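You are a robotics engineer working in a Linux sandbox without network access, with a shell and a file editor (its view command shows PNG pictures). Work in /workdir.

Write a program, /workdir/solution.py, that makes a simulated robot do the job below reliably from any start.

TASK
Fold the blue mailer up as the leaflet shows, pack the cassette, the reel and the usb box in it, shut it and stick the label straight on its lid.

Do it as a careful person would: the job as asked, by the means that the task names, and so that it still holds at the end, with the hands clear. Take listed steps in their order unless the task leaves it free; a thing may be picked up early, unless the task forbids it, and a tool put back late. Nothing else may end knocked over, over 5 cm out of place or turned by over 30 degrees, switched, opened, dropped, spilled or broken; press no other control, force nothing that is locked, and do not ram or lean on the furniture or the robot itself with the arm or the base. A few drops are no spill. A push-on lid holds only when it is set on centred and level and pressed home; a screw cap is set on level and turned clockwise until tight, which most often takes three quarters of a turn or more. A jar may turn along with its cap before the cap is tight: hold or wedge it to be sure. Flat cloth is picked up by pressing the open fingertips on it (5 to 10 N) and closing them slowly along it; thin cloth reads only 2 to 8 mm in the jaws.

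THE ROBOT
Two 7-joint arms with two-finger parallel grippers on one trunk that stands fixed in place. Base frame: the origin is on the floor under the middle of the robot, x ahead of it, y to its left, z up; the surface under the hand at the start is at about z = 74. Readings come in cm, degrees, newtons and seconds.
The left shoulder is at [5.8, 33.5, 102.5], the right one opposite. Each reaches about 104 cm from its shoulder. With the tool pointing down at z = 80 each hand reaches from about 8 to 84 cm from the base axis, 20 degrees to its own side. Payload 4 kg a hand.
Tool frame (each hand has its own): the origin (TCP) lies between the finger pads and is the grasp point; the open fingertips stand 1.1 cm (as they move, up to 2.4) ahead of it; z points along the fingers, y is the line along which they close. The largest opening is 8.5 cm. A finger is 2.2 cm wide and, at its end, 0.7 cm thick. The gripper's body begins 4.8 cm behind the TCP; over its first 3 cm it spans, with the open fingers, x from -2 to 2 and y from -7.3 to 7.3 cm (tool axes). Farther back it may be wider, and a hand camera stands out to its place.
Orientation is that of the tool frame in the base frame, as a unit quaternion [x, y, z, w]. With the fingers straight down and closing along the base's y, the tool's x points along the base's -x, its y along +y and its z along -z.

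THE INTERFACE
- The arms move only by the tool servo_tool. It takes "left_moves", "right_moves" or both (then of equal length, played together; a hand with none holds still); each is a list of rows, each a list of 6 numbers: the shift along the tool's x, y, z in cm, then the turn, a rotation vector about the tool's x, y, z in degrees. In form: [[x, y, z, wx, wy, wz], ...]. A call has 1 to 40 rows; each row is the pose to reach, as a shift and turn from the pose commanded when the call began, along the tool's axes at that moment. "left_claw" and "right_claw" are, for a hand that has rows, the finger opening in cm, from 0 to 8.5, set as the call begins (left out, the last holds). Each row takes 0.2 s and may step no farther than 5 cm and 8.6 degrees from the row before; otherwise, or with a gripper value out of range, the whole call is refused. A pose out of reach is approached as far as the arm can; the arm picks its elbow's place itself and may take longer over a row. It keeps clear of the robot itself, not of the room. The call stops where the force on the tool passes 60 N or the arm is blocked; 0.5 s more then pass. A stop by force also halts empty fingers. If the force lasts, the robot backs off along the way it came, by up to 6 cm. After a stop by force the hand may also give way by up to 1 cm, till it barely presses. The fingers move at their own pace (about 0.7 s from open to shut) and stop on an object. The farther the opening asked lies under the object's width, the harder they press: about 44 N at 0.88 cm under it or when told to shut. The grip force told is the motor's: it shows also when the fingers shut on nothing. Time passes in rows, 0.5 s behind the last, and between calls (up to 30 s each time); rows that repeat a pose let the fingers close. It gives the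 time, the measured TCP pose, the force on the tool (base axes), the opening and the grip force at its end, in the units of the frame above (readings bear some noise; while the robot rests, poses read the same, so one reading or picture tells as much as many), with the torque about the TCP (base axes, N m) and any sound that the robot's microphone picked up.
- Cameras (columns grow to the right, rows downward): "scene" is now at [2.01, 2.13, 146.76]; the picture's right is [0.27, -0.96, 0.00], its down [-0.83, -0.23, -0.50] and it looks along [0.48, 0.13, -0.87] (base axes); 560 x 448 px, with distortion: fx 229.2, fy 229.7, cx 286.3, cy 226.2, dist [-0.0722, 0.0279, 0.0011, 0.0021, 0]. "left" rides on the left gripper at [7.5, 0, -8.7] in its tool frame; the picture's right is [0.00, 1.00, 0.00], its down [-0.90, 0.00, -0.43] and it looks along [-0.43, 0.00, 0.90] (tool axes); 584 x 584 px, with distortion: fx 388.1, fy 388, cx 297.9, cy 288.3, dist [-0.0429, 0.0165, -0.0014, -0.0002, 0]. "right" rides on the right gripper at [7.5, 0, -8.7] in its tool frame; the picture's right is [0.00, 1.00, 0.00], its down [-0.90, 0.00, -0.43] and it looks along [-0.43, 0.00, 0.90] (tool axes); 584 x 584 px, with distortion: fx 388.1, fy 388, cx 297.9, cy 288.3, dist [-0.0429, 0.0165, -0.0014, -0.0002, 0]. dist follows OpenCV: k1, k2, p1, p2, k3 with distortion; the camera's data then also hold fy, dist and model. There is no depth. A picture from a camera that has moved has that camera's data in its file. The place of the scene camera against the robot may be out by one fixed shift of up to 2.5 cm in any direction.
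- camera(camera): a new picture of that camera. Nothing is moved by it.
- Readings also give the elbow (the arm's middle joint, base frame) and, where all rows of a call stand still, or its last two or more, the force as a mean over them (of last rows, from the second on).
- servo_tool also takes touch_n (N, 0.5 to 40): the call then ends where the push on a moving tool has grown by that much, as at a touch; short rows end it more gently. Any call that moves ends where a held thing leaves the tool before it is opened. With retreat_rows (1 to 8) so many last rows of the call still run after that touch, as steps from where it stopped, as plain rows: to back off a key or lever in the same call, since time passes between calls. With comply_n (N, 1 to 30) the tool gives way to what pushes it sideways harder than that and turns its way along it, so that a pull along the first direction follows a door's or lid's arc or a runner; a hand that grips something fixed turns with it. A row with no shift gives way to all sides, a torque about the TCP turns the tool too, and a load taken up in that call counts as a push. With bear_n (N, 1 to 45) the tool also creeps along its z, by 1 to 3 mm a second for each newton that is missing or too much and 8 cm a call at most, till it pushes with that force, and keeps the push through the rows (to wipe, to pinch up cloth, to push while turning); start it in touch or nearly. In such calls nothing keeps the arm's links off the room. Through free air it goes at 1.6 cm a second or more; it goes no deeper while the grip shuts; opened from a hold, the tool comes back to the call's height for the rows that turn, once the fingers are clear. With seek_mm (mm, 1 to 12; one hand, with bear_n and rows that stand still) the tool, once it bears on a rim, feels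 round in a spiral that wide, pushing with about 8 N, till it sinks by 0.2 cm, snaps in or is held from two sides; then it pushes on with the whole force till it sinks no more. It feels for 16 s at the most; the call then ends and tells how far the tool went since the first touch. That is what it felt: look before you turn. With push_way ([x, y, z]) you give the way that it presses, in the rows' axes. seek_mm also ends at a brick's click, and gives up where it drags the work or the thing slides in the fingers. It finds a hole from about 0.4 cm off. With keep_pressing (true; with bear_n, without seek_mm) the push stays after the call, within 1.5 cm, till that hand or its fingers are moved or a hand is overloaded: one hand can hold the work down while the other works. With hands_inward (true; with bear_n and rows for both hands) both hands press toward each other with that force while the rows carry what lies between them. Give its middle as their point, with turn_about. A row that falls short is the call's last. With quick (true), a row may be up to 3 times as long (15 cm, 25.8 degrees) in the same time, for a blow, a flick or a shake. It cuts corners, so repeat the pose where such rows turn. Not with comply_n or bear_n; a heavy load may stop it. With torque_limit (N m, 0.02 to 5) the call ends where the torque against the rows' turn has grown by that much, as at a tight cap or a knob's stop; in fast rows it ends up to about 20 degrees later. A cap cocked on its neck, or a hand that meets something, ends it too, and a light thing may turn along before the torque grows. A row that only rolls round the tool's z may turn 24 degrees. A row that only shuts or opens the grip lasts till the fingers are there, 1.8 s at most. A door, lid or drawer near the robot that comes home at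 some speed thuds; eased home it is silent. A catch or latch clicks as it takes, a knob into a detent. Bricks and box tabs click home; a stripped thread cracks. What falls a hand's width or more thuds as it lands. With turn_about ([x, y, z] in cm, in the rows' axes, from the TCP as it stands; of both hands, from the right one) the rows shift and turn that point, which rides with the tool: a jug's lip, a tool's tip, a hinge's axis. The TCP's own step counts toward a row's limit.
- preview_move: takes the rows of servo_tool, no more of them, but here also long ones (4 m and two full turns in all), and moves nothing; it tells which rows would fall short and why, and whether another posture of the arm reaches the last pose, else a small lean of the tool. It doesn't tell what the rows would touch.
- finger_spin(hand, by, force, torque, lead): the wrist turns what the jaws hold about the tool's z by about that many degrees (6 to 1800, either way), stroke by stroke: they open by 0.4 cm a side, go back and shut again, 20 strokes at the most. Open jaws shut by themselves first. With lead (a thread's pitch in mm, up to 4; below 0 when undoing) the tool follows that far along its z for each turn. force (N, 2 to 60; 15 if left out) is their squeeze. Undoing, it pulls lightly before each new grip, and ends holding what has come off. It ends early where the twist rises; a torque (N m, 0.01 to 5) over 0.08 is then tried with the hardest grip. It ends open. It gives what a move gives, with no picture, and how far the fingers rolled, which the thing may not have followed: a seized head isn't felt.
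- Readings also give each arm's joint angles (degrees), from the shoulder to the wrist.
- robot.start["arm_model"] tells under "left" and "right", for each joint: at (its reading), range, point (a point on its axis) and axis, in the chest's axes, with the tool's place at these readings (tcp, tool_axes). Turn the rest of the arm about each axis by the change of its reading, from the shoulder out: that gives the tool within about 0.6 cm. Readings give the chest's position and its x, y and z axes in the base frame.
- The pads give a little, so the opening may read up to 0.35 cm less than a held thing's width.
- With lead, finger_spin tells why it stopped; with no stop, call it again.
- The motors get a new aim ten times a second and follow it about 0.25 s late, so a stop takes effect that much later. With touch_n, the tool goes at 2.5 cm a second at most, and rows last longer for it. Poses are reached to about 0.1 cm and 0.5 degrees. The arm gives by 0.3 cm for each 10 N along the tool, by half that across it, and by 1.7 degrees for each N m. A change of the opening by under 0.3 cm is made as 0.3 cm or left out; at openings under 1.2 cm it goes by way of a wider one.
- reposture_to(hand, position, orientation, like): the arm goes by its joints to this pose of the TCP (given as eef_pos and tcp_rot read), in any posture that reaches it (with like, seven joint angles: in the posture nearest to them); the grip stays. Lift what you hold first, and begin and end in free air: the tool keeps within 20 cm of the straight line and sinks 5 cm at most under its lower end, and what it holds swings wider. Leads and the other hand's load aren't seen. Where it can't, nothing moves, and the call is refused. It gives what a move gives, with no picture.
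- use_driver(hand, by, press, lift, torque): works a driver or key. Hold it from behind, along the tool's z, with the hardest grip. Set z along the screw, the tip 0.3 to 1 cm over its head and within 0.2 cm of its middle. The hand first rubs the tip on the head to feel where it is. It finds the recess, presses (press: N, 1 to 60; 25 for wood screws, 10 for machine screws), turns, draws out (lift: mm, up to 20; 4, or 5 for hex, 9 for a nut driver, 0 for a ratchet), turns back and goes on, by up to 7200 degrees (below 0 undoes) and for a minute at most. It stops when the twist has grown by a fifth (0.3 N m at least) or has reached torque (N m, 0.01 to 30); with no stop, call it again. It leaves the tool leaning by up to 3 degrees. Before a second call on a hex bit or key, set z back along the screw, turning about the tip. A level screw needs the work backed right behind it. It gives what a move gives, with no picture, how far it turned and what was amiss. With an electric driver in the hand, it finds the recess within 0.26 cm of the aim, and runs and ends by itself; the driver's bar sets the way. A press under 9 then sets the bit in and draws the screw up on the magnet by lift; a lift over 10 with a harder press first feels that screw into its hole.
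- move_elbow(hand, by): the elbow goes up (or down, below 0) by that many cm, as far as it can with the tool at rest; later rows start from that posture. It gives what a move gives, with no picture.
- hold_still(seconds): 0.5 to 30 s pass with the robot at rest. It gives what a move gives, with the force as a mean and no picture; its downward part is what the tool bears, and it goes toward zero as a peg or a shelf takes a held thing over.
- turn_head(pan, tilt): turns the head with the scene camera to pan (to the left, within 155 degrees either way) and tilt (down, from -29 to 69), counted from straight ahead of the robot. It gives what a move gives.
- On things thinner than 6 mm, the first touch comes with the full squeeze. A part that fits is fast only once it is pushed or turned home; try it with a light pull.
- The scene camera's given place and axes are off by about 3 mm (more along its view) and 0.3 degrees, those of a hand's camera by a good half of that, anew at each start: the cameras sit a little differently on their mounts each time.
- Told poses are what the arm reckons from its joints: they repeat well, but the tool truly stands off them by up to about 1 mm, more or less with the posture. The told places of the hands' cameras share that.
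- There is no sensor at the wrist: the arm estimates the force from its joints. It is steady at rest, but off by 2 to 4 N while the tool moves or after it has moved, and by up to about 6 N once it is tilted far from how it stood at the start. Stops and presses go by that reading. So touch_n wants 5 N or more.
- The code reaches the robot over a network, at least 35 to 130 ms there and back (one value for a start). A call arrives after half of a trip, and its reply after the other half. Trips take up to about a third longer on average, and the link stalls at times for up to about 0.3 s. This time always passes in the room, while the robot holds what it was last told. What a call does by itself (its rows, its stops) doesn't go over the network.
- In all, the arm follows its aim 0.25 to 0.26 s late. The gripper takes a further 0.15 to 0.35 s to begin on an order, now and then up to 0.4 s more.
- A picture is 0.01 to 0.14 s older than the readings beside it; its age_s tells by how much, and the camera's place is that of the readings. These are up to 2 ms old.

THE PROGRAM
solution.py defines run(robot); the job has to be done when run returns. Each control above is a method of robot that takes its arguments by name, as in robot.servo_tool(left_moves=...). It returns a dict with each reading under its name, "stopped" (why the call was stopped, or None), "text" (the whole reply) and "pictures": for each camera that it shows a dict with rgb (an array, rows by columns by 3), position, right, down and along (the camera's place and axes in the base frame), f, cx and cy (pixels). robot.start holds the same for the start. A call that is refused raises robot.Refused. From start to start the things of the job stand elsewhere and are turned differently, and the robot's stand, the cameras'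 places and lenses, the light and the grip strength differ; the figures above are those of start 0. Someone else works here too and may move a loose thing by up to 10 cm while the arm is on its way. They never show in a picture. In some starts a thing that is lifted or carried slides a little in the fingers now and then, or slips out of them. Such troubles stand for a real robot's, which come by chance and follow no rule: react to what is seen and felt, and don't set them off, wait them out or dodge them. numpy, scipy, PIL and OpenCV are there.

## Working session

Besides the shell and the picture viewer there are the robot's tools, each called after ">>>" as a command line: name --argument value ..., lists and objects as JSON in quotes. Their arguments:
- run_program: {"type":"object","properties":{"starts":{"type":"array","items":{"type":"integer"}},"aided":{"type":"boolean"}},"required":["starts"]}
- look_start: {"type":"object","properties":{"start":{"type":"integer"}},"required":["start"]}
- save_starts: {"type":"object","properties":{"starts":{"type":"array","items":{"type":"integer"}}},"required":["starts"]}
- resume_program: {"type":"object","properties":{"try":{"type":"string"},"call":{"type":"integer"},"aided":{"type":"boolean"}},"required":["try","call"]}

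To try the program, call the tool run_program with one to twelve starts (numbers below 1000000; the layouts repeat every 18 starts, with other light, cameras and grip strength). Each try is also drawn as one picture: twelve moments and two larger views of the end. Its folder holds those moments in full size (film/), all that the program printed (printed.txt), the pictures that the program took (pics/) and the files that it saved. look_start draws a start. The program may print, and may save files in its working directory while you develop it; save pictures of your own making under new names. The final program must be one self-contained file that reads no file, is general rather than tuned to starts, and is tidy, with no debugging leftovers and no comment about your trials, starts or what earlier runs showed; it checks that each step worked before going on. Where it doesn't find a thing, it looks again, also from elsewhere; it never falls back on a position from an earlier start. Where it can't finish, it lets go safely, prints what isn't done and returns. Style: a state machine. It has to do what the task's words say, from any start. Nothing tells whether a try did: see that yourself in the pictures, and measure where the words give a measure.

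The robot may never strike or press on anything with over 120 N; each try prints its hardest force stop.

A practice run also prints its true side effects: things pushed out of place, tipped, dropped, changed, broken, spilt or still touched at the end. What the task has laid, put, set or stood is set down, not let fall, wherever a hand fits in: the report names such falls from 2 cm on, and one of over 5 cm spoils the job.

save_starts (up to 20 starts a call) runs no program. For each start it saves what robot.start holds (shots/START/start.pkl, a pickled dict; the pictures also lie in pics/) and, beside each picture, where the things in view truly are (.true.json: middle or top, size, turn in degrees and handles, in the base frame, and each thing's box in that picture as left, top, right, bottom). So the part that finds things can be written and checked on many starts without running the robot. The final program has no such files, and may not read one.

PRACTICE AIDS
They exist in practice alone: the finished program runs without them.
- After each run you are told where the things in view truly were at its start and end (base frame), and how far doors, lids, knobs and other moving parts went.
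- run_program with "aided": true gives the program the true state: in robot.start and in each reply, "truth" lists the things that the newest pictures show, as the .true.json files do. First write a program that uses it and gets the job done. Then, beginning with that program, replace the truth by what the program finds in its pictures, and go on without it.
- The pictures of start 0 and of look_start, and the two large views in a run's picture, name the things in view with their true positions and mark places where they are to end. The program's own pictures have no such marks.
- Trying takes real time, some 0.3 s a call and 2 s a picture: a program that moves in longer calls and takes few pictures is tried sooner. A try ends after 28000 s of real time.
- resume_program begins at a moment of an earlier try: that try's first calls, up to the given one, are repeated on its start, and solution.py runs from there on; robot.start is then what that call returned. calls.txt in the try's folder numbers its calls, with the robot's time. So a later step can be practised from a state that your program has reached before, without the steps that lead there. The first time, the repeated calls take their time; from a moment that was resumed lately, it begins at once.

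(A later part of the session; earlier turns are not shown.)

```bash
cd /workdir/src; cat f_plan.py g_body.py
```

```text
def blank_gaps(zones=()):
    """For points in the mailer's frame, on a grid 0.25 cm fine: how far they lie from the flat blank and these zones."""
    free = np.ones((480, 480), np.uint8)
    for outline in [panel[3] for panel in PANELS.values()] + list(zones):
        cv2.fillPoly(free, [np.round(outline * 4 + 240).astype(np.int32)], 0)
    return cv2.distanceTransform(free, cv2.DIST_L2, 5) / 4


PIVOT = vec(0, 5.5, 0)
NOOK = vec(15.1, 7.05, 0)
NOOKS = [NOOK * (a, b, 1) for a in (-1, 1) for b in (-1, 1)]
SWEPT = blank_gaps([rectangle(4, 4.4) + nook[:2] for nook in NOOKS])
WORKED = blank_gaps([rectangle(66, 8.5) + (0, 0.75), rectangle(36, 20), rectangle(17, 9) + (15, 25), rectangle(18, 6) + (0, -14)])
AROUND_BOX = rectangle(37, 20) + (0, 2)


def gaps(shape, path, points):
    """How near each point comes to the blank along a path, given as rows of the pivot's x and y and the yaw."""
    a = np.radians(path[:, 2:])
    dx, dy = points[:, 0] - path[:, :1], points[:, 1] - path[:, 1:2]
    local = np.stack([np.cos(a) * dx + np.sin(a) * dy, np.cos(a) * dy - np.sin(a) * dx], -1) + PIVOT[:2]
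    i, j = np.moveaxis(np.clip(np.round(local * 4).astype(int) + 240, 0, 479), -1, 0)
    return shape[j, i].min(0)


def work_gaps(places, points):
    """How far points lie from where the hands work, on the flat blank at the first place and on the box at the second."""
    R, t = places[1].frame()
    return np.minimum(gaps(WORKED, pivot_of(places[0])[None], points), -depth_in(AROUND_BOX, (points[:, :2] - t[:2]) @ R[:2, :2]))


def pivot_of(mailer):
    return vec(*mailer.point(*PIVOT)[:2], mailer.yaw)


def mailer_at(pivot):
    return Mailer(*(pivot[:2] - (turn(UP, pivot[2]) @ PIVOT)[:2]), pivot[2])


def rim_of(name, middle, yaw):
    """Points along an item's border as it lies on the table."""
    return along_outline(ITEMS[name], 1.0)[0] @ turn(UP, yaw)[:2, :2].T + middle[:2]


def stroke(path):
    """The nook for the right hand (the left takes the opposite one) with which the hands get farthest along a path, and how far."""
    best = 0, NOOK
    c, s = np.cos(np.radians(path[:, 2])), np.sin(np.radians(path[:, 2]))
    for nook in NOOKS:
        good, ys = True, []
        for hand, side in SIDE.items():
            X, Y, _ = side * nook - PIVOT
            x, y = path[:, 0] + c * X - s * Y, path[:, 1] + s * X + c * Y
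            span = np.array([5.8 - x, -33.5 * side - y])
            camera = wrap(path[:, 2] - 90 * side * np.sign(nook[1]), 90 * side)
            good &= (abs(np.hypot(*span) - 49.2) < 22.3) & (twist(hand, span, camera) < 178) & (abs(camera - 90 * side) < 118)
            ys.append(y)
        good &= ys[0] - ys[1] > 8
        best = max(best, (int(np.argmin(np.r_[good, False])), nook), key=lambda pair: pair[0])
    return best


def plan_slide(mailer, goal, table, items):
    """A path that shifts, turns and shifts the flat blank to the goal, and the items that lie in its way."""
    start, end = pivot_of(mailer), pivot_of(goal)
    fence = np.c_[np.full(80, table.far), table.right + np.arange(80)]
    fixed = np.vstack([GRID[table.large & ~morph(table.large, cv2.MORPH_ERODE, 0.5)][::2, :2], fence])
    room = np.minimum(gaps(SWEPT, np.array([start, end]), fixed) - 0.3, 1.0)
    spots = [start[:2], end[:2]] + [(x, y) for x in np.arange(table.near + 16, table.far - 20, 2) for y in np.arange(table.right + 18, 12, 2)]
    angle = wrap(end[2] - start[2])
    plans = []
    for spot in spots:
        for by in [angle] + [angle - math.copysign(360, angle)] * int(abs(angle) > 100):
            corners = [start, vec(*spot, start[2]), vec(*spot, start[2] + by), vec(*end[:2], start[2] + by)]
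            legs = [np.linspace(a, b, math.ceil(np.linalg.norm((b - a) * (1, 1, 0.4)) / 1.2) + 1)[1:] for a, b in zip(corners, corners[1:])]
            path = np.vstack([start, *legs])
            done = strokes = 0
            while done < len(path) - 1 and strokes < 4:
                done, strokes = done + max(stroke(path[done:])[0] - 1, 0), strokes + 1
            if done == len(path) - 1:
                hit = [name for name, item in items.items() if gaps(SWEPT, path, rim_of(name, *item)).min() < 0.8]
                plans.append((len(path) + 15 * strokes + 25 * len(hit) + 300 * (room - gaps(SWEPT, path, fixed)).clip(0).max(), path, hit))
    if not plans:
        raise Failed('no way was found to turn the blank')
    return min(plans, key=lambda plan: plan[0])[1:]


def parking_places(name, path, places, table, items):
    """The middles and turns with which an item lies out of the way of this path, the best first: those clear of the work too."""
    points = GRID[table.inside]
    room = np.min([gaps(SWEPT, path[::2], points), points[:, 1] - table.right + 0.3]
                  + [-depth_in(ITEMS[n], (points - middle) @ turn(UP, yaw)) - 1.2 for n, (middle, yaw) in items.items() if n != name], 0)
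    found = []
    for rank, room in enumerate([np.minimum(room, work_gaps(places, points) + 0.3), room][:len(path)]):
        clear = np.zeros(GRID.shape[:2], np.float32)
        clear[table.inside] = np.minimum(room, 2.0)
        for yaw in 0, 90:
            size = np.ceil(abs(ITEMS[name] @ turn(UP, yaw)[:2, :2].T).max(0) / CELL).astype(int)
            least = cv2.erode(clear, np.ones(2 * size - 1, np.uint8))
            good = (least >= 1) & (GRID[..., 0] < table.far - 6) & (GRID[..., 1] < places[0].y)
            score = least[good] - 0.02 * np.linalg.norm(GRID[good] - items[name][0], axis=1) - 10 * rank
            found += [(s, middle + ITEM_HEIGHT * UP, yaw) for s, middle in zip(score, GRID[good])]
    return [place[1:] for place in sorted(found, key=lambda place: -place[0])]


def clearance(pose, opening, solids):
    """The least gap between a gripper and solids given as (middle, yaw, half sizes)."""
    balls = gripper_balls(pose, opening)
    gap = lambda middle, yaw, half: np.linalg.norm((abs((balls[:, :3] - middle) @ turn(UP, yaw)) - half).clip(0), axis=1)
    return min((gap(*solid) - balls[:, 3]).min() for solid in solids) + 0.6


def item_width(name):
    return float(np.ptp(ITEMS[name][:, 1]))


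def holding(middle, yaw, pitch, roll, name):
    """The pose for the fingers on an item's long sides, with the camera at this yaw and the wrist pitched toward it."""
    R = turn(UP, yaw) @ tool(pitch, roll, 0)
    low = vec(middle[0], middle[1], middle[2] - ITEM_HEIGHT + 0.3 + 1.1 * abs(R[2, 0]) + 3 * abs(R[2, 1]))
    return low - tip_length(item_width(name)) * R[:, 2], R


def grasp_fault(name, middle, grasp, solids):
    """How badly the right hand gets at an item with this camera yaw, pitch and roll: under 20 where it can."""
    camera, pitch, roll = grasp
    p, R = holding(middle, *grasp, name)
    span = arm_span('right', (p, R))
    gap = min(clearance((p - up * R[:, 2], R), item_width(name) + 1.8, solids) for up in (0, 4, 8))
    wound = max(0, -60 - camera, twist('right', span, camera) - 182)
    return 20 * (max(0, 0.4 - gap) + max(0, abs(np.linalg.norm(span) - 49) - 22)) + 2 * wound + abs(roll) + 0.3 * pitch + 0.02 * abs(camera - 150)


def best_grasp(name, middle, yaw, solids, pitches=(4, 11, 18, 25), rolls=(0, -7, 7), worst=30):
    """The camera's yaw, the pitch and the roll with which the right hand best takes an item, or None."""
    cameras = range(-30, 210, 30) if name == 'reel' else (wrap(yaw, 70), wrap(yaw + 180, 70))
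    grasps = [(camera, pitch, roll) for camera in cameras for pitch in pitches for roll in rolls]
    fault, grasp = min((grasp_fault(name, middle, grasp, solids), grasp) for grasp in grasps)
    return grasp if fault < worst else None


LABEL_AT = vec(2.0, 0, 6.75)


def label_grip(middle, yaw, skew, roll=0.0, out=0.0):
    """The right hand's pose, from the side, with its fingertips on the near right corner of a label that lies so."""
    L = turn(UP, yaw)
    R = L @ turn((1, 0, 0), roll) @ turn(UP, skew) @ tool(80, 0, -90)
    return middle + L @ vec(3.6, -3.4, 0) - (tip_length(0) + out) * R[:, 2], R


HOME = {hand: (vec(42, -33 * s, TABLE + 34), tool(0, 0, 130 * s)) for hand, s in SIDE.items()}
HOME_JOINTS = [-16, 8, -18, 92, 2, 80, 127]
PACKING = {'usb box': (-2.2, 0), 'cassette': (1.8, 0), 'reel': (1.6, 1)}


class Worker:
    """What the robot knows of the work, and the looks and small moves that the steps share."""

    def __init__(self, robot):
        self.hands = Hands(robot)
        self.trims = {camera: np.zeros(7) for camera in TRIM_SPREAD}
        self.mailer = self.table = self.places = self.scene = self.held = self.skew = None
        self.items, self.packed = {}, []

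    def view(self, camera):
        b = self.hands
        return View(camera, b.picture(camera), np.vstack([b.balls(hand) for hand in SIDE if hand != camera]), self.trims)

    def go_home(self):
        b = self.hands
        b.both(*[[b.raised(hand, 24)] for hand in SIDE], (0, 0))
        for hand in SIDE:
            b.reposture(hand, HOME[hand], HOME_JOINTS)

    def look(self, expected=None):
        """Both hands stand back, and the mailer is found again. expected names the folds that may have changed."""
        b, guess = self.hands, self.mailer.folded(expected or {})
        flat = guess.folds['back'] < 45
        poses = [viewing(hand, guess.point(0, 5 * flat, 4), 36, (-4, -38 * s), 142 * s) for hand, s in SIDE.items()]
        b.both([poses[0]], [poses[1]], (0, 0), rest=1)
        self.mailer = find_mailer([self.view(camera) for camera in self.trims], guess, expected or {})

    def find_items(self):
        """Looks for the items that are not yet packed, first from the head, then at each spot from the right hand."""
        b = self.hands
        self.go_home()
        self.scene, fits = self.view('scene'), []
        for spot in self.table.spots(self.scene, self.mailer):
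            top = spot + (self.scene.eye - spot) * (1, 1, 0) / 80 + ITEM_HEIGHT * UP
            if all(np.linalg.norm(top - middle) > 3.5 or score < 0.2 for score, _, middle, _ in fits):
                pose = viewing('right', top, 30, (-11, 5), 150)
                b.go('right', b.raised('right', 26), (vec(*pose[0][:2], TABLE + 26), pose[1]), pose, rest=1)
                views = [self.scene, self.view('right')]
                for name in set(ITEMS) - set(self.packed):
                    middle, yaw, score = fit_item(views, name, top, 2.8)
                    fits.append((score, name, middle, yaw))
        b.go('right', b.raised('right', 26))
        self.items = {}
        for score, name, middle, yaw in sorted(fits, key=lambda fit: -fit[0]):
            if score > 0.14 and name not in self.items and all(np.linalg.norm(middle - m) > 3.5 for m, _ in self.items.values()):
                self.items[name] = middle, yaw

    def solids(self, but, box=None):
        """What the right hand has to miss when it takes an item: now, or with the box standing so."""
        M = box or self.mailer
        solids = [(vec(self.table.far + 5, 0, TABLE), 0, vec(5, 200, 11.5))]
        solids += [(middle, yaw, vec(*ITEMS[name].max(0), 0)) for name, (middle, yaw) in self.items.items() if name != but]
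        if box or M.folds['back'] > 45:
            solids += [(M.point(0, 0), M.yaw, vec(9.5, 5.8, 6.7)), (M.point(0, 7, 12), M.yaw, vec(13.8, 1.5, 5.5)), (M.point(0, 8, 20), M.yaw, vec(8, 1.5, 3.5))]
        return solids

    def beside(self, pose, height):
        """A pose at this height from which the right hand passes the standing box and the fence."""
        M, (p, R) = self.mailer, pose
        x, y, _ = (p - M.point(0, 0)) @ M.frame()[0]
        p = M.point(max(x, 23), y) if M.folds['back'] > 45 else p
        p = vec(min(p[0], self.table.far - 11), p[1], TABLE + height + 2.4)
        return p, turn(UP, min(0, 160 - twist('right', arm_span('right', (p, R)), untool(R, 'right')[2]))) @ R

    def take(self, name):
        """Checks that the item still lies where it did, and grips it. Returns the grasp's pitch and extra height."""
        b, width = self.hands, item_width(name)
        for looked in False, True:
            middle, yaw = self.items[name]
            grasp = best_grasp(name, middle, yaw, self.solids(name))
            if not grasp:
                raise Failed(f'the {name} lies out of the fingers\' reach')
            p, R = holding(middle, *grasp, name)
            if not looked:
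                high = vec(*p[:2], TABLE + 26), R
                b.go('right', self.beside(b.aim['right'], 20), self.beside(high, 20), (p - 12 * R[:, 2], R), claw=width + 1.8, rest=1)
                view = self.view('right')
                middle, yaw, _ = fit_item([self.scene, view], name, middle, 0.9)
                if fit_slab([view], ITEMS[name], ITEM_HEIGHT, middle, 0.3, [yaw])[2] < 0.1:
                    self.items = {}
                    raise Failed(f'the {name} is no longer where it was')
                self.items[name] = middle, yaw
        b.go('right', (p - 10 * R[:, 2], R), (p - 3 * R[:, 2], R))
        self.items.pop(name)
        b.go('right', (p, R), touch_n=12, step=1, rest=1)
        b.go('right', (p, R), claw=width - 0.3, rest=3)
        if abs(b.opening('right') - width) > 0.45 or b.last['right_grip_force'] < 8:
            raise Failed(f'the fingers did not get the {name}')
        self.held, b.carrying = name, True
        return grasp[1], 3 * abs(R[2, 1])

    def set_down(self, pose):
        """Lowers the held item to this pose, or till it bears on something, and opens the fingers."""
        b = self.hands
        if b.move({'right': [pose]}, touch_n=10, step=0.7, rest=1) and b.opening('right') < item_width(self.held) - 1:
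            raise Failed(f'the {self.held} slipped out of the fingers')
        short, b.carrying = b.aim['right'][0][2] - pose[0][2], False
        b.go('right', b.aim['right'], claw=item_width(self.held) + 0.8, rest=2)
        self.held = None
        return short

    def hold(self, hand, x, y, R, force=22, brace=(0, 0), via=()):
        """Presses the shut fingers on the card at this place of the mailer's frame."""
        b, M = self.hands, self.mailer
        on = M.tip_at(x, y, CARD, R)
        b.go(hand, *via, M.tip_at(x, y, 0.9, R), on, b.pushing(hand, on, -force / 2 * UP), b.pushing(hand, on, M.way(*brace, -force)), rest=1)

    def hold_tray(self, hand):
        M, s = self.mailer, SIDE[hand]
        R = M.tool(13 * s, -1, -90 - 45 * s)
        self.hold(hand, 2.8 * s, 0.3, R, via=[M.tip_at(5 * s, -3, 15, R), M.tip_at(3 * s, -0.7, 9, R), M.tip_at(2.8 * s, 0.1, 4, R)])

    def let_go(self, hand, *via):
        p, R = self.hands.pose(hand)
        self.hands.go(hand, (p, R), (p + 1.5 * UP, R), *via)

    def leave_tray(self, hand):
        M, s, R = self.mailer, SIDE[hand], self.hands.aim[hand][1]
        self.let_go(hand, M.tip_at(3 * s, -0.7, 9, R), M.tip_at(6 * s, -3, 14, R), M.tip_at(14 * s, -4, 16, R))

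    def floor(self, hand):
        """How much higher than reckoned the upright fingers, which press lightly, have met the table."""
        b = self.hands
        return float(np.clip(b.pose(hand)[0][2] - tip_length(0) - TABLE, -0.15, 0.15)) if b.load(hand)[2] > 2 else 0.0

    def pry(self, hand, edge, inward, force, angles):
        """Pushes the fingertips against a card's edge on the table and lifts it by friction along edge(angle)."""
        b = self.hands
        p, R = edge(0)
        b.go(hand, (p - 1.5 * inward + 1.5 * UP, R), (p - inward + 0.3 * UP, R), (p - inward - 0.22 * UP, R), rest=2)
        base = (self.floor(hand) - 0.05) * UP
        extra = base + b.softness(hand) @ (force * inward - 3 * UP)
        for _ in range(4):
            b.go(hand, (p + extra, R), step=0.7, rest=1)
            short = force + b.load(hand) @ inward
            if short < 2:
                break
            extra = extra + b.softness(hand) @ ((short + 1) * inward)
        shift = (b.pose(hand)[0] - p) * (1, 1, 0) + base + b.softness(hand) @ (force * inward)
        b.go(hand, *[(edge(a)[0] + shift, R) for a in angles], rest=4)

    def wall_grip(self, hand, mailer, height=3.2):
        R = mailer.tool(0, -14)
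        return mailer.point(8.98 * SIDE[hand], -2.4, height) - R[:, 2] * tip_length(1), R

    def grip_wall(self, hand):
        b, M = self.hands, self.mailer
        p, R = self.wall_grip(hand, M, 9)
        b.go(hand, (p + M.way(6 * SIDE[hand], -3, 3), R), (p, R), self.wall_grip(hand, M), claw=3.2, rest=1)
        b.go(hand, b.aim[hand], claw=0.3, rest=3)
        if not 0.5 < b.opening(hand) < 1.6:
            raise Failed(f'the {hand} hand did not get the side wall')

    def leave_wall(self, hand):
        b = self.hands
        p, R = b.aim[hand]
        b.go(hand, (p, R), claw=3, rest=2)
        b.go(hand, (p - 6 * R[:, 2], R), (p - 6 * R[:, 2] + self.mailer.way(10 * SIDE[hand], -2, 4), R))

    def off_place(self, goal, slack):
        M = self.mailer
        return max(abs(M.x - goal.x), abs(M.y - goal.y), abs(wrap(M.yaw - goal.yaw)) / 4) > slack

    def shift(self, hand, goal):
        """Takes the tray to the goal by a finished side wall."""
        b = self.hands
        self.grip_wall(hand)
        b.go(hand, self.wall_grip(hand, goal, 3.25), step=1.5, rest=1)
        self.mailer = goal
        self.leave_wall(hand)
        self.look()

    def back_off(self):
        """After a trouble: sets down what is held, frees both hands and lifts them clear."""
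        b = self.hands
        b.aim = {hand: b.pose(hand) for hand in SIDE}
        b.carrying, self.held = False, None
        for hand in sorted(SIDE, key=lambda hand: b.force(hand)[2]):
            p, R = b.aim[hand]
            if b.last[hand + '_grip_force'] > 5 and b.opening(hand) > 0.2:
                b.move({hand: [(p, R)]}, {hand: min(8.5, b.opening(hand) + 1.5)}, rest=3)
            if p[2] < TABLE + 22:
                b.move({hand: [(p - 7 * R[:, 2], R)]}, step=2)
                b.move({hand: [b.raised(hand, 26)]})
```

```bash
cd /workdir/src; sed -n 1,290p h_job.py
```

```text
class Job(Worker):
    """The states. Each checks on the last look whether its step is done and then names the next; else it does the step and looks."""

    def survey(self):
        """find the mailer, the table and the label"""
        b = self.hands
        b.last.update(b.robot.turn_head(pan=3, tilt=58))
        self.go_home()
        scene = self.view('scene')
        M = search_mailer(scene, Mailer(50, 0, 0), np.arange(26, 76, 2.0), np.arange(-36, 32, 2.0), range(0, 360, 8), 1.6)
        M = search_mailer(scene, M, M.x + np.arange(-2, 2.1, 0.5), M.y + np.arange(-2, 2.1, 0.5), M.yaw + np.arange(-6, 7, 2), 0.6)
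        rough, _ = fit_mailer([scene], M, {})
        views = []
        for hand, s in SIDE.items():
            for camera in 180, 90 * s:
                b.go(hand, viewing(hand, rough.point(*PIVOT), 35, (-6, -6 * s), camera), rest=1)
                views.append(self.view(hand))
            b.go(hand, b.raised(hand, 32), HOME[hand])
        M = search_mailer(views[0], rough, rough.x + np.arange(-4, 4.1, 0.5), rough.y + np.arange(-4, 4.1, 0.5), [rough.yaw], 0.6)
        M, _ = fit_mailer(views, M, {})
        self.trims['scene'][:3] += scene.axes.T @ vec(M.x - rough.x, M.y - rough.y, 0)
        for _ in range(2):
            M, share = fit_mailer([scene] + views, M, {}, calibrate=True)
        if share < 0.7:
            raise Failed('the flat mailer was not found')
        self.mailer, self.table = M, Table(scene, M)
        self.places = self.table.places()
        return self.arrange,

    def arrange(self):
        """clear the items away and turn the blank square to the robot"""
        if len(self.items) < len(ITEMS):
            self.find_items()
            return self.arrange,
        if self.off_place(self.places[0], 1.0):
            path, hit = plan_slide(self.mailer, self.places[0], self.table, self.items)
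        else:
            path, hit = pivot_of(self.mailer)[None], [name for name in self.items if self.in_the_way(name)]
        if hit:
            self.park(hit[0], path)
        elif len(path) > 1:
            self.slide(path)
        else:
            return self.open_up,
        return self.arrange,

    def in_the_way(self, name):
        """Whether the hands will work where an item lies, or won't get at it once the box stands."""
        item = self.items[name]
        return work_gaps((self.mailer, self.places[1]), rim_of(name, *item)).min() < 0.2 or not best_grasp(name, *item, self.solids(name, self.places[1]), worst=20)

    def park(self, name, path):
        b = self.hands
        grasp = best_grasp(name, *self.items[name], self.solids(name)) or (0, 4, 0)
        solids = self.solids(name, self.places[1])
        for middle, yaw in parking_places(name, path, (mailer_at(path[-1]), self.places[1]), self.table, self.items)[:6000:4]:
            camera = best_grasp(name, middle, yaw, solids, grasp[1:2], (0,), 15)
            if camera:
                break
        else:
            raise Failed(f'there is no free place for the {name}')
        pitch, extra = self.take(name)
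        p, R = holding(middle, camera[0], pitch, 0, name)
        start = b.aim['right']
        b.go('right', (start[0] + 3.5 * UP, start[1]), self.beside(start, 4), self.beside((p, R), 4), (p + 3.5 * UP, R), (p + (1 + extra) * UP, R), step=3)
        self.set_down((p + extra * UP, R))
        b.go('right', (p - 12 * R[:, 2], R))
        self.items[name] = middle, yaw
        self.go_home()
        self.scene = self.view('scene')

    def slide(self, path):
        """Moves the flat blank along as much of the path as the hands reach, caged by a fingertip in two opposite nooks."""
        b = self.hands
        count, nook = stroke(path)

        def fingers(hand, pivot, z, out=0.0):
            M, at = mailer_at(pivot), SIDE[hand] * nook
            return M.tip_at(*(at + out * np.sign(at))[:2], z, M.tool(0, 0, -90 * np.sign(at[1])))
        first, last = path[0], path[count - 1]
        b.both(*[[b.raised(h, 22), fingers(h, first, 22, 0.8), fingers(h, first, 1.5, 0.8), fingers(h, first, 0.4, 0.8), fingers(h, first, -0.2, 0.8)] for h in SIDE], (0, 0), rest=2)
        z = {hand: self.floor(hand) + 0.04 for hand in SIDE}
        b.both(*[[fingers(h, first, z[h], 0.8)] + [fingers(h, pivot, z[h]) for pivot in path[:count]] for h in SIDE], step=10, rest=1)
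        b.both(*[[fingers(h, last, z[h], 0.5), fingers(h, last, 3, 0.5), fingers(h, last, 18)] for h in SIDE])
        self.mailer = mailer_at(last)
        self.look()

    def open_up(self):
        """get the lid and the front wall off the table"""
        b, M = self.hands, self.mailer
        if M.folds['back'] > 6 and M.folds['front'] > 12:
            return self.back_wall,
        far, near, R = M.tool(8, 0, 90), M.tool(0, 0), M.tool(0, -ramp(M.x, (43, 47), (22, 30)))
        b.both([M.tip_at(-6, -13, 15, near), M.tip_at(-3.5, -14.2, 2, near)], [M.tip_at(14, 6, 20, far), M.tip_at(3, 9, 8, far)])
        self.hold('right', 3, 9, far, 26, (0, -4))
        flat = M.folded({'front': 0, 'back': 0})
        self.pry('left', lambda a: flat.folded({'base': a}).edge_push('front', -3.5, -12.12, (1, 0), near, 0.05), M.way(0, 1), 12, (3, 8, 14, 20, 26, 31, 36, 42))
        arc = lambda a: flat.folded({'front': a}).edge_push('front', -3.5, -12.12, (1, 0), R, 2.0)
        b.go('left', M.tip_at(-3.5, -12, 12, near), M.tip_at(-3.5, -15, 11, near), M.tip_at(-3.5, -15, 4, R), M.tip_at(-3.5, -14, 0.2, R), arc(28), step=3)
        self.let_go('right', M.tip_at(3, 9, 4, far), M.tip_at(4, 0, 4, far))
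        self.hold('right', 4, 0, far)
        b.go('left', *map(arc, (35, 42, 52)), rest=3)
        b.go('left', arc(38), M.tip_at(-3.5, -16, 3, R), M.tip_at(-6, -15, 10, R))
        self.let_go('right', M.tip_at(6, 0, 12, far))
        self.look({'front': 21, 'back': 11})
        return self.open_up,

    def behind_lid(self, hand):
        """The way from beside the box to behind its standing lid."""
        M, s = self.mailer, SIDE[hand]
        return [M.tip_at(22 * s, 0, 17, M.tool(30 * s, 0, -90 - 90 * s)), M.tip_at(22 * s, 8, 15, M.tool(40 * s, 10, 90)), M.tip_at(19 * s, 16, 14, M.tool(55 * s, 20, 90))]

    def back_wall(self):
        """fold the back wall up"""
        b, M = self.hands, self.mailer
        now = M.folds['back']
        if now > 80:
            return self.front_wall,
        tilt = ramp(self.table.far - M.x, (30, 37), (-28, -5))

        def raise_lid(a):
            R = M.tool(ramp(a, (20, 70), (40, 50)), ramp(a, (20, 80), (tilt, 16)), 90)
            return M.folded({'back': a, 'lid': 0, 'tuck': 0}).edge_push('tuck', 7.8, 24.5, (0, 1), R, 2.0)

        def push_lid(a, height=5.4):
            R = M.tool(ramp(a, (112, 140), (50, 15)), ramp(a, (90, 120, 140), (20, 8, 12)), 90)
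            return M.folded({'back': a, 'lid': -max(0, a - 128) * 1.1}).face_push('back', ramp(a, (112, 140), (6.5, 3.5)), 5.65 + height, R)
        holder = M.tool(-10, -41)
        if now < 50:
            start = raise_lid(now - 3)
            b.go('right', M.tip_at(17, 12, 20, start[1]), (start[0] + M.way(5, 0, 8), start[1]), (start[0] + M.way(5, 0, 0), start[1]))
            sweep = [*map(raise_lid, np.arange(now - 3, 81, 6)), push_lid(86, 17), push_lid(90, 13)]
        else:
            b.go('right', *self.behind_lid('right'))
            sweep = [push_lid(now - 25, 13), push_lid(now, 13), push_lid(90, 13)]
        self.hold('left', -4, -3.3, holder, via=[M.tip_at(-6, -4, 9, holder), M.tip_at(-4, -3.3, 4, holder)])
        b.go('right', *sweep, push_lid(94, 10), push_lid(102, 9), push_lid(110, 7), *map(push_lid, (116, 124, 132, 140, 148, 156, 165)))
        b.wait(3)
        b.go('right', push_lid(171), push_lid(177))
        b.wait(9)
        p, R = push_lid(78, 9)
        b.go('right', *map(push_lid, (165, 150, 135, 120)), push_lid(105, 6), push_lid(92, 7), (p, R), (p + M.way(3, 5, 2), R), *self.behind_lid('right')[::-1])
        self.let_go('left', M.tip_at(-4, -3.3, 4, holder), M.tip_at(-8, -5, 12, holder))
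        self.look({'back': 88, 'lid': -20, 'left back ear': -20, 'right back ear': -20})
        return self.back_wall,

    def front_wall(self):
        """fold the front wall up"""
        b, M = self.hands, self.mailer
        now = M.folds['front']
        if now > 80:
            return self.ear, 'left', 'front'
        holder, low = M.tool(16, -14), M.tool(0, -18)
        self.hold('right', 4.2, 2.4, holder, 25, via=[M.tip_at(6, -2, 14, holder), M.tip_at(4.2, 2, 3, holder)])

        def arc(a):
            return M.folded({'front': a}).edge_push('front', -6.3, -12.12, (1, 0), M.tool(-ramp(a, (30, 90), (0, 10)), -ramp(a, (90, 125), (18, 5))), 1.4)
        b.go('left', M.tip_at(-8, -14.5, 12, low), M.tip_at(-6, -14.5, 5, low), M.tip_at(-6, -14.5, 0.2 + now / 20 * (now > 35), low), *map(arc, np.linspace(now + 2, 165, 15)))
        b.wait(3)
        b.go('left', arc(171))
        b.wait(6)
        b.go('left', *map(arc, (160, 150, 135, 115, 95, 75)), M.tip_at(-6, -12, 8, low), M.tip_at(-14, -10, 14, low))
        self.let_go('right', M.tip_at(4.2, 1.5, 6, holder), M.tip_at(7, -2, 14, holder))
        self.look({'front': 88, 'left front ear': -40, 'right front ear': -40, 'left back ear': -40, 'right back ear': -40})
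        return self.front_wall,

    def ear(self, hand, wall):
        """fold the ears in"""
        b, M, s = self.hands, self.mailer, SIDE[hand]
        ear = f'{hand} {wall} ear'
        now = M.folds[ear]
        if now > 76:
            return (self.ear, hand, 'back') if wall == 'front' else (self.ear, 'right', 'front') if hand == 'left' else (self.square, 'right')

        def arc(a, gap=0.0):
            if wall == 'back':
                R, y = M.tool(s * ramp(a, (30, 90, 150), (45, 30, 22)), ramp(a, (-45, 0, 60, 150), (-6, -6, -10, -14))), 8.4
            else:
                R, y = M.tool(s * ramp(a, (0, 90), (8, 20)), ramp(a, (100, 150), (0, 6))), -8.4
            return M.folded({ear: a}).face_push(ear, s * ramp(a, (20, 60), (13.2, 12.8)), y, R, gap)
        self.hold_tray(other(hand))
        p, R = arc(now, 1.5)
        b.go(hand, M.tip_at(20 * s, -2, 14, R), (p + M.way(6 * s, 0, 6), R), (p + M.way(3 * s, 0, 0), R), (p, R), *map(arc, np.arange(now + 6, 148, 13)), arc(154))
        b.wait(5)
        b.go(hand, *map(arc, (140, 125, 105, 85, 70)), M.tip_at(16 * s, 0, 4, M.tool(30 * s, -5)), M.tip_at(18 * s, -3, 14, M.tool(30 * s, -5)))
        self.leave_tray(other(hand))
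        self.look({ear: 89, wall: 82})
        return self.ear, hand, wall

    def square(self, side):
        """stand the front and back walls square"""
        b, M = self.hands, self.mailer
        if min(M.folds['back'], M.folds['front']) > 87.5:
            return self.pry_side, side
        self.hold_tray('left')
        if M.folds['back'] <= 89:
            R = M.tool(55, 22, 90)
            push = lambda a, gap=0.0: M.folded({'back': 81 + a / 3, 'lid': -21 + a}).face_push('lid', 6, 20, R, gap)
            clear = M.face_push('lid', 6, 20, R, 2)
            b.go('right', *self.behind_lid('right'), clear, push(10), push(18), push(26), rest=3)
            b.go('right', push(15), push(0, 2), *self.behind_lid('right')[::-1])
        if M.folds['front'] <= 89:
            R = M.tool(28, -4)
            push = lambda a, gap=0.0: M.folded({'front': a}).face_push('front', 7.6, -10.9, R, gap)
            b.go('right', M.tip_at(18, -7, 14, R), M.tip_at(14, -9, 8, R), push(M.folds['front'] - 3, 1.5), push(85), push(93), rest=2)
            b.go('right', push(80, 1.5), M.tip_at(16, -8, 10, R))
        self.leave_tray('left')
        self.look({'back': 91, 'front': 91, 'lid': -9})
        return self.square, side

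    def pry_side(self, hand):
        """get a side wall off the table"""
        b, M, s = self.hands, self.mailer, SIDE[hand]
        outer, top, inner = (f'{hand} {name}' for name in ('outer', 'top', 'inner'))
        if M.point(22.7 * s, 0, 0, inner)[2] > TABLE + 1.4:
            return self.raise_side, hand
        self.hold_tray(other(hand))
        R = M.tool(0, 0, 90 + 90 * s)
        b.go(hand, M.tip_at(23 * s, -3, 15, M.tool(0, 0)), M.tip_at(24.5 * s, 0, 10, M.tool(0, 0, -90 - 45 * s)), M.tip_at(24.5 * s, 0, 3, R))
        self.pry(hand, lambda g: M.folded({outer: 0, top: g / 2, inner: g / 2}).edge_push(inner, 22.7 * s, 0, (0, s), R, 0.05), M.way(-s, 0), 11, (5, 12, 20, 28, 36, 44, 52))
        b.go(hand, M.tip_at(25 * s, 0, 6, R), M.tip_at(23 * s, -3, 14, M.tool(0, 0)))
        self.leave_tray(other(hand))
        self.look({top: 4, inner: 16})
        return self.pry_side, hand

    def raise_side(self, hand):
        """fold a side wall up"""
        b, M, s = self.hands, self.mailer, SIDE[hand]
        outer, top, inner = (f'{hand} {name}' for name in ('outer', 'top', 'inner'))
        if M.folds[outer] > 25:
            return self.roll_side, hand

        def up(a, overlap=2.0):
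            return M.folded({outer: a, top: a / 6, inner: 18 + min(a / 2, 15)}).edge_push(inner, 22.7 * s, 0, (0, s), M.tool(s * ramp(a, (10, 60), (35, 50)), 0), overlap)
        self.hold_tray(other(hand))
        R = up(0)[1]
        b.go(hand, M.tip_at(25 * s, 0, 14, R), M.tip_at(25 * s, 0, 5, R), M.tip_at(24 * s, 0, 0.25, R), up(0, 1.4), up(4, 1.5), up(9, 1.7), *map(up, range(16, 73, 8)), rest=5)
        b.go(hand, up(55), up(38), M.tip_at(22 * s, 0, 8, M.tool(55 * s, 0)), M.tip_at(22 * s, -2, 15, M.tool(40 * s, 0)))
        self.leave_tray(other(hand))
        self.look({outer: 37, top: 4, inner: 18})
        return self.raise_side, hand

    def roll_side(self, hand):
        """roll an inner wall over till its tabs click"""
        b, M, s = self.hands, self.mailer, SIDE[hand]
        outer, top, inner = (f'{hand} {name}' for name in ('outer', 'top', 'inner'))
        if M.folds[outer] > 82 and M.folds[top] + M.folds[inner] > 168:
            return (self.make_room,) if hand == 'right' else (self.pack,)
        bent = lambda a, g: M.folded({outer: a, top: min(g / 2, 42), inner: g - min(g / 2, 42)})

        def push(a, g, gap=0.0):
            R = turn(M.way(0, 1), 55 * s) @ M.tool(0, -10)
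            y = np.sign(R[:, 1] @ M.way(-s, 0)) * (3.6 + ramp(a + g, (120, 145), (0.7, 0)))
            return bent(a, g).face_push(inner, 21.2 * s, 2.2, R, gap, tip=vec(0, y, tip_length(7.2)))

        def pinch(g, height, tilt):
            S = bent(90, g)
            span = S.point(21.2 * s, 0, 0, inner) - S.point((9.32 + height) * s, 0, 0, outer)
            lean = math.degrees(math.atan2(max(span[2], 0), span @ M.way(-s, 0))) if g < 150 else 0
            R = turn(M.way(0, 1), s * lean) @ M.tool(0, -tilt)
            w = abs(span @ R[:, 1])
            return S.face_push(outer, (9.32 + height) * s, 2.2, R, tip=vec(0, np.sign(R[:, 1] @ M.way(s, 0)) * w / 2, tip_length(w))), w
        self.hold_tray(other(hand))
        now = M.folds[outer], M.folds[top] + M.folds[inner]
        p, R = push(*now, 2)
        b.go(hand, (p + M.way(2 * s, -2, 10), R), (p + M.way(0.7 * s, 0, 3), R), claw=7.2)
        b.go(hand, (p, R), *[push(a, g) for a, g in (now, (48, 30), (60, 40), (74, 48), (87, 55)) if a >= min(now[0], 87)])
        for g, height, tilt in (65, 4.2, 10), (80, 4.2, 10), (95, 4.2, 10), (110, 4.2, 10), (125, 4.0, 14), (140, 3.2, 22), (155, 2.7, 33), (168, 2.4, 33):
            pose, w = pinch(g, height, tilt)
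            b.go(hand, pose, claw=w, rest=1)
            if g == 95:
                self.leave_tray(other(hand))
        (p, R), _ = pinch(180, 2.2, 33)
        p = p + M.way(-0.2 * s, 0)
        b.go(hand, (p, R), claw=1.3, rest=3)
        down = lambda z, force: b.pushing(hand, (vec(p[0], p[1], TABLE + z), R), -force * UP)
        b.heard = ''
        for _ in range(5):
            b.go(hand, down(3.5, 8), down(3.45, 18), rest=2)
            b.go(hand, b.aim[hand], claw=0, rest=4)
            b.go(hand, down(3.45, 5), claw=1.6, rest=3)
            b.go(hand, down(3.4, 15), down(3.28, 28), rest=4)
            if 'click' in b.heard:
                break
        b.go(hand, (p, R), claw=2.5, rest=3)
        b.go(hand, (p - 8 * R[:, 2] + 2 * UP, R), (p - 8 * R[:, 2] + M.way(8 * s, 0, 8), R))
        self.look({outer: 90, top: 92, inner: 88})
        return self.roll_side, hand
```

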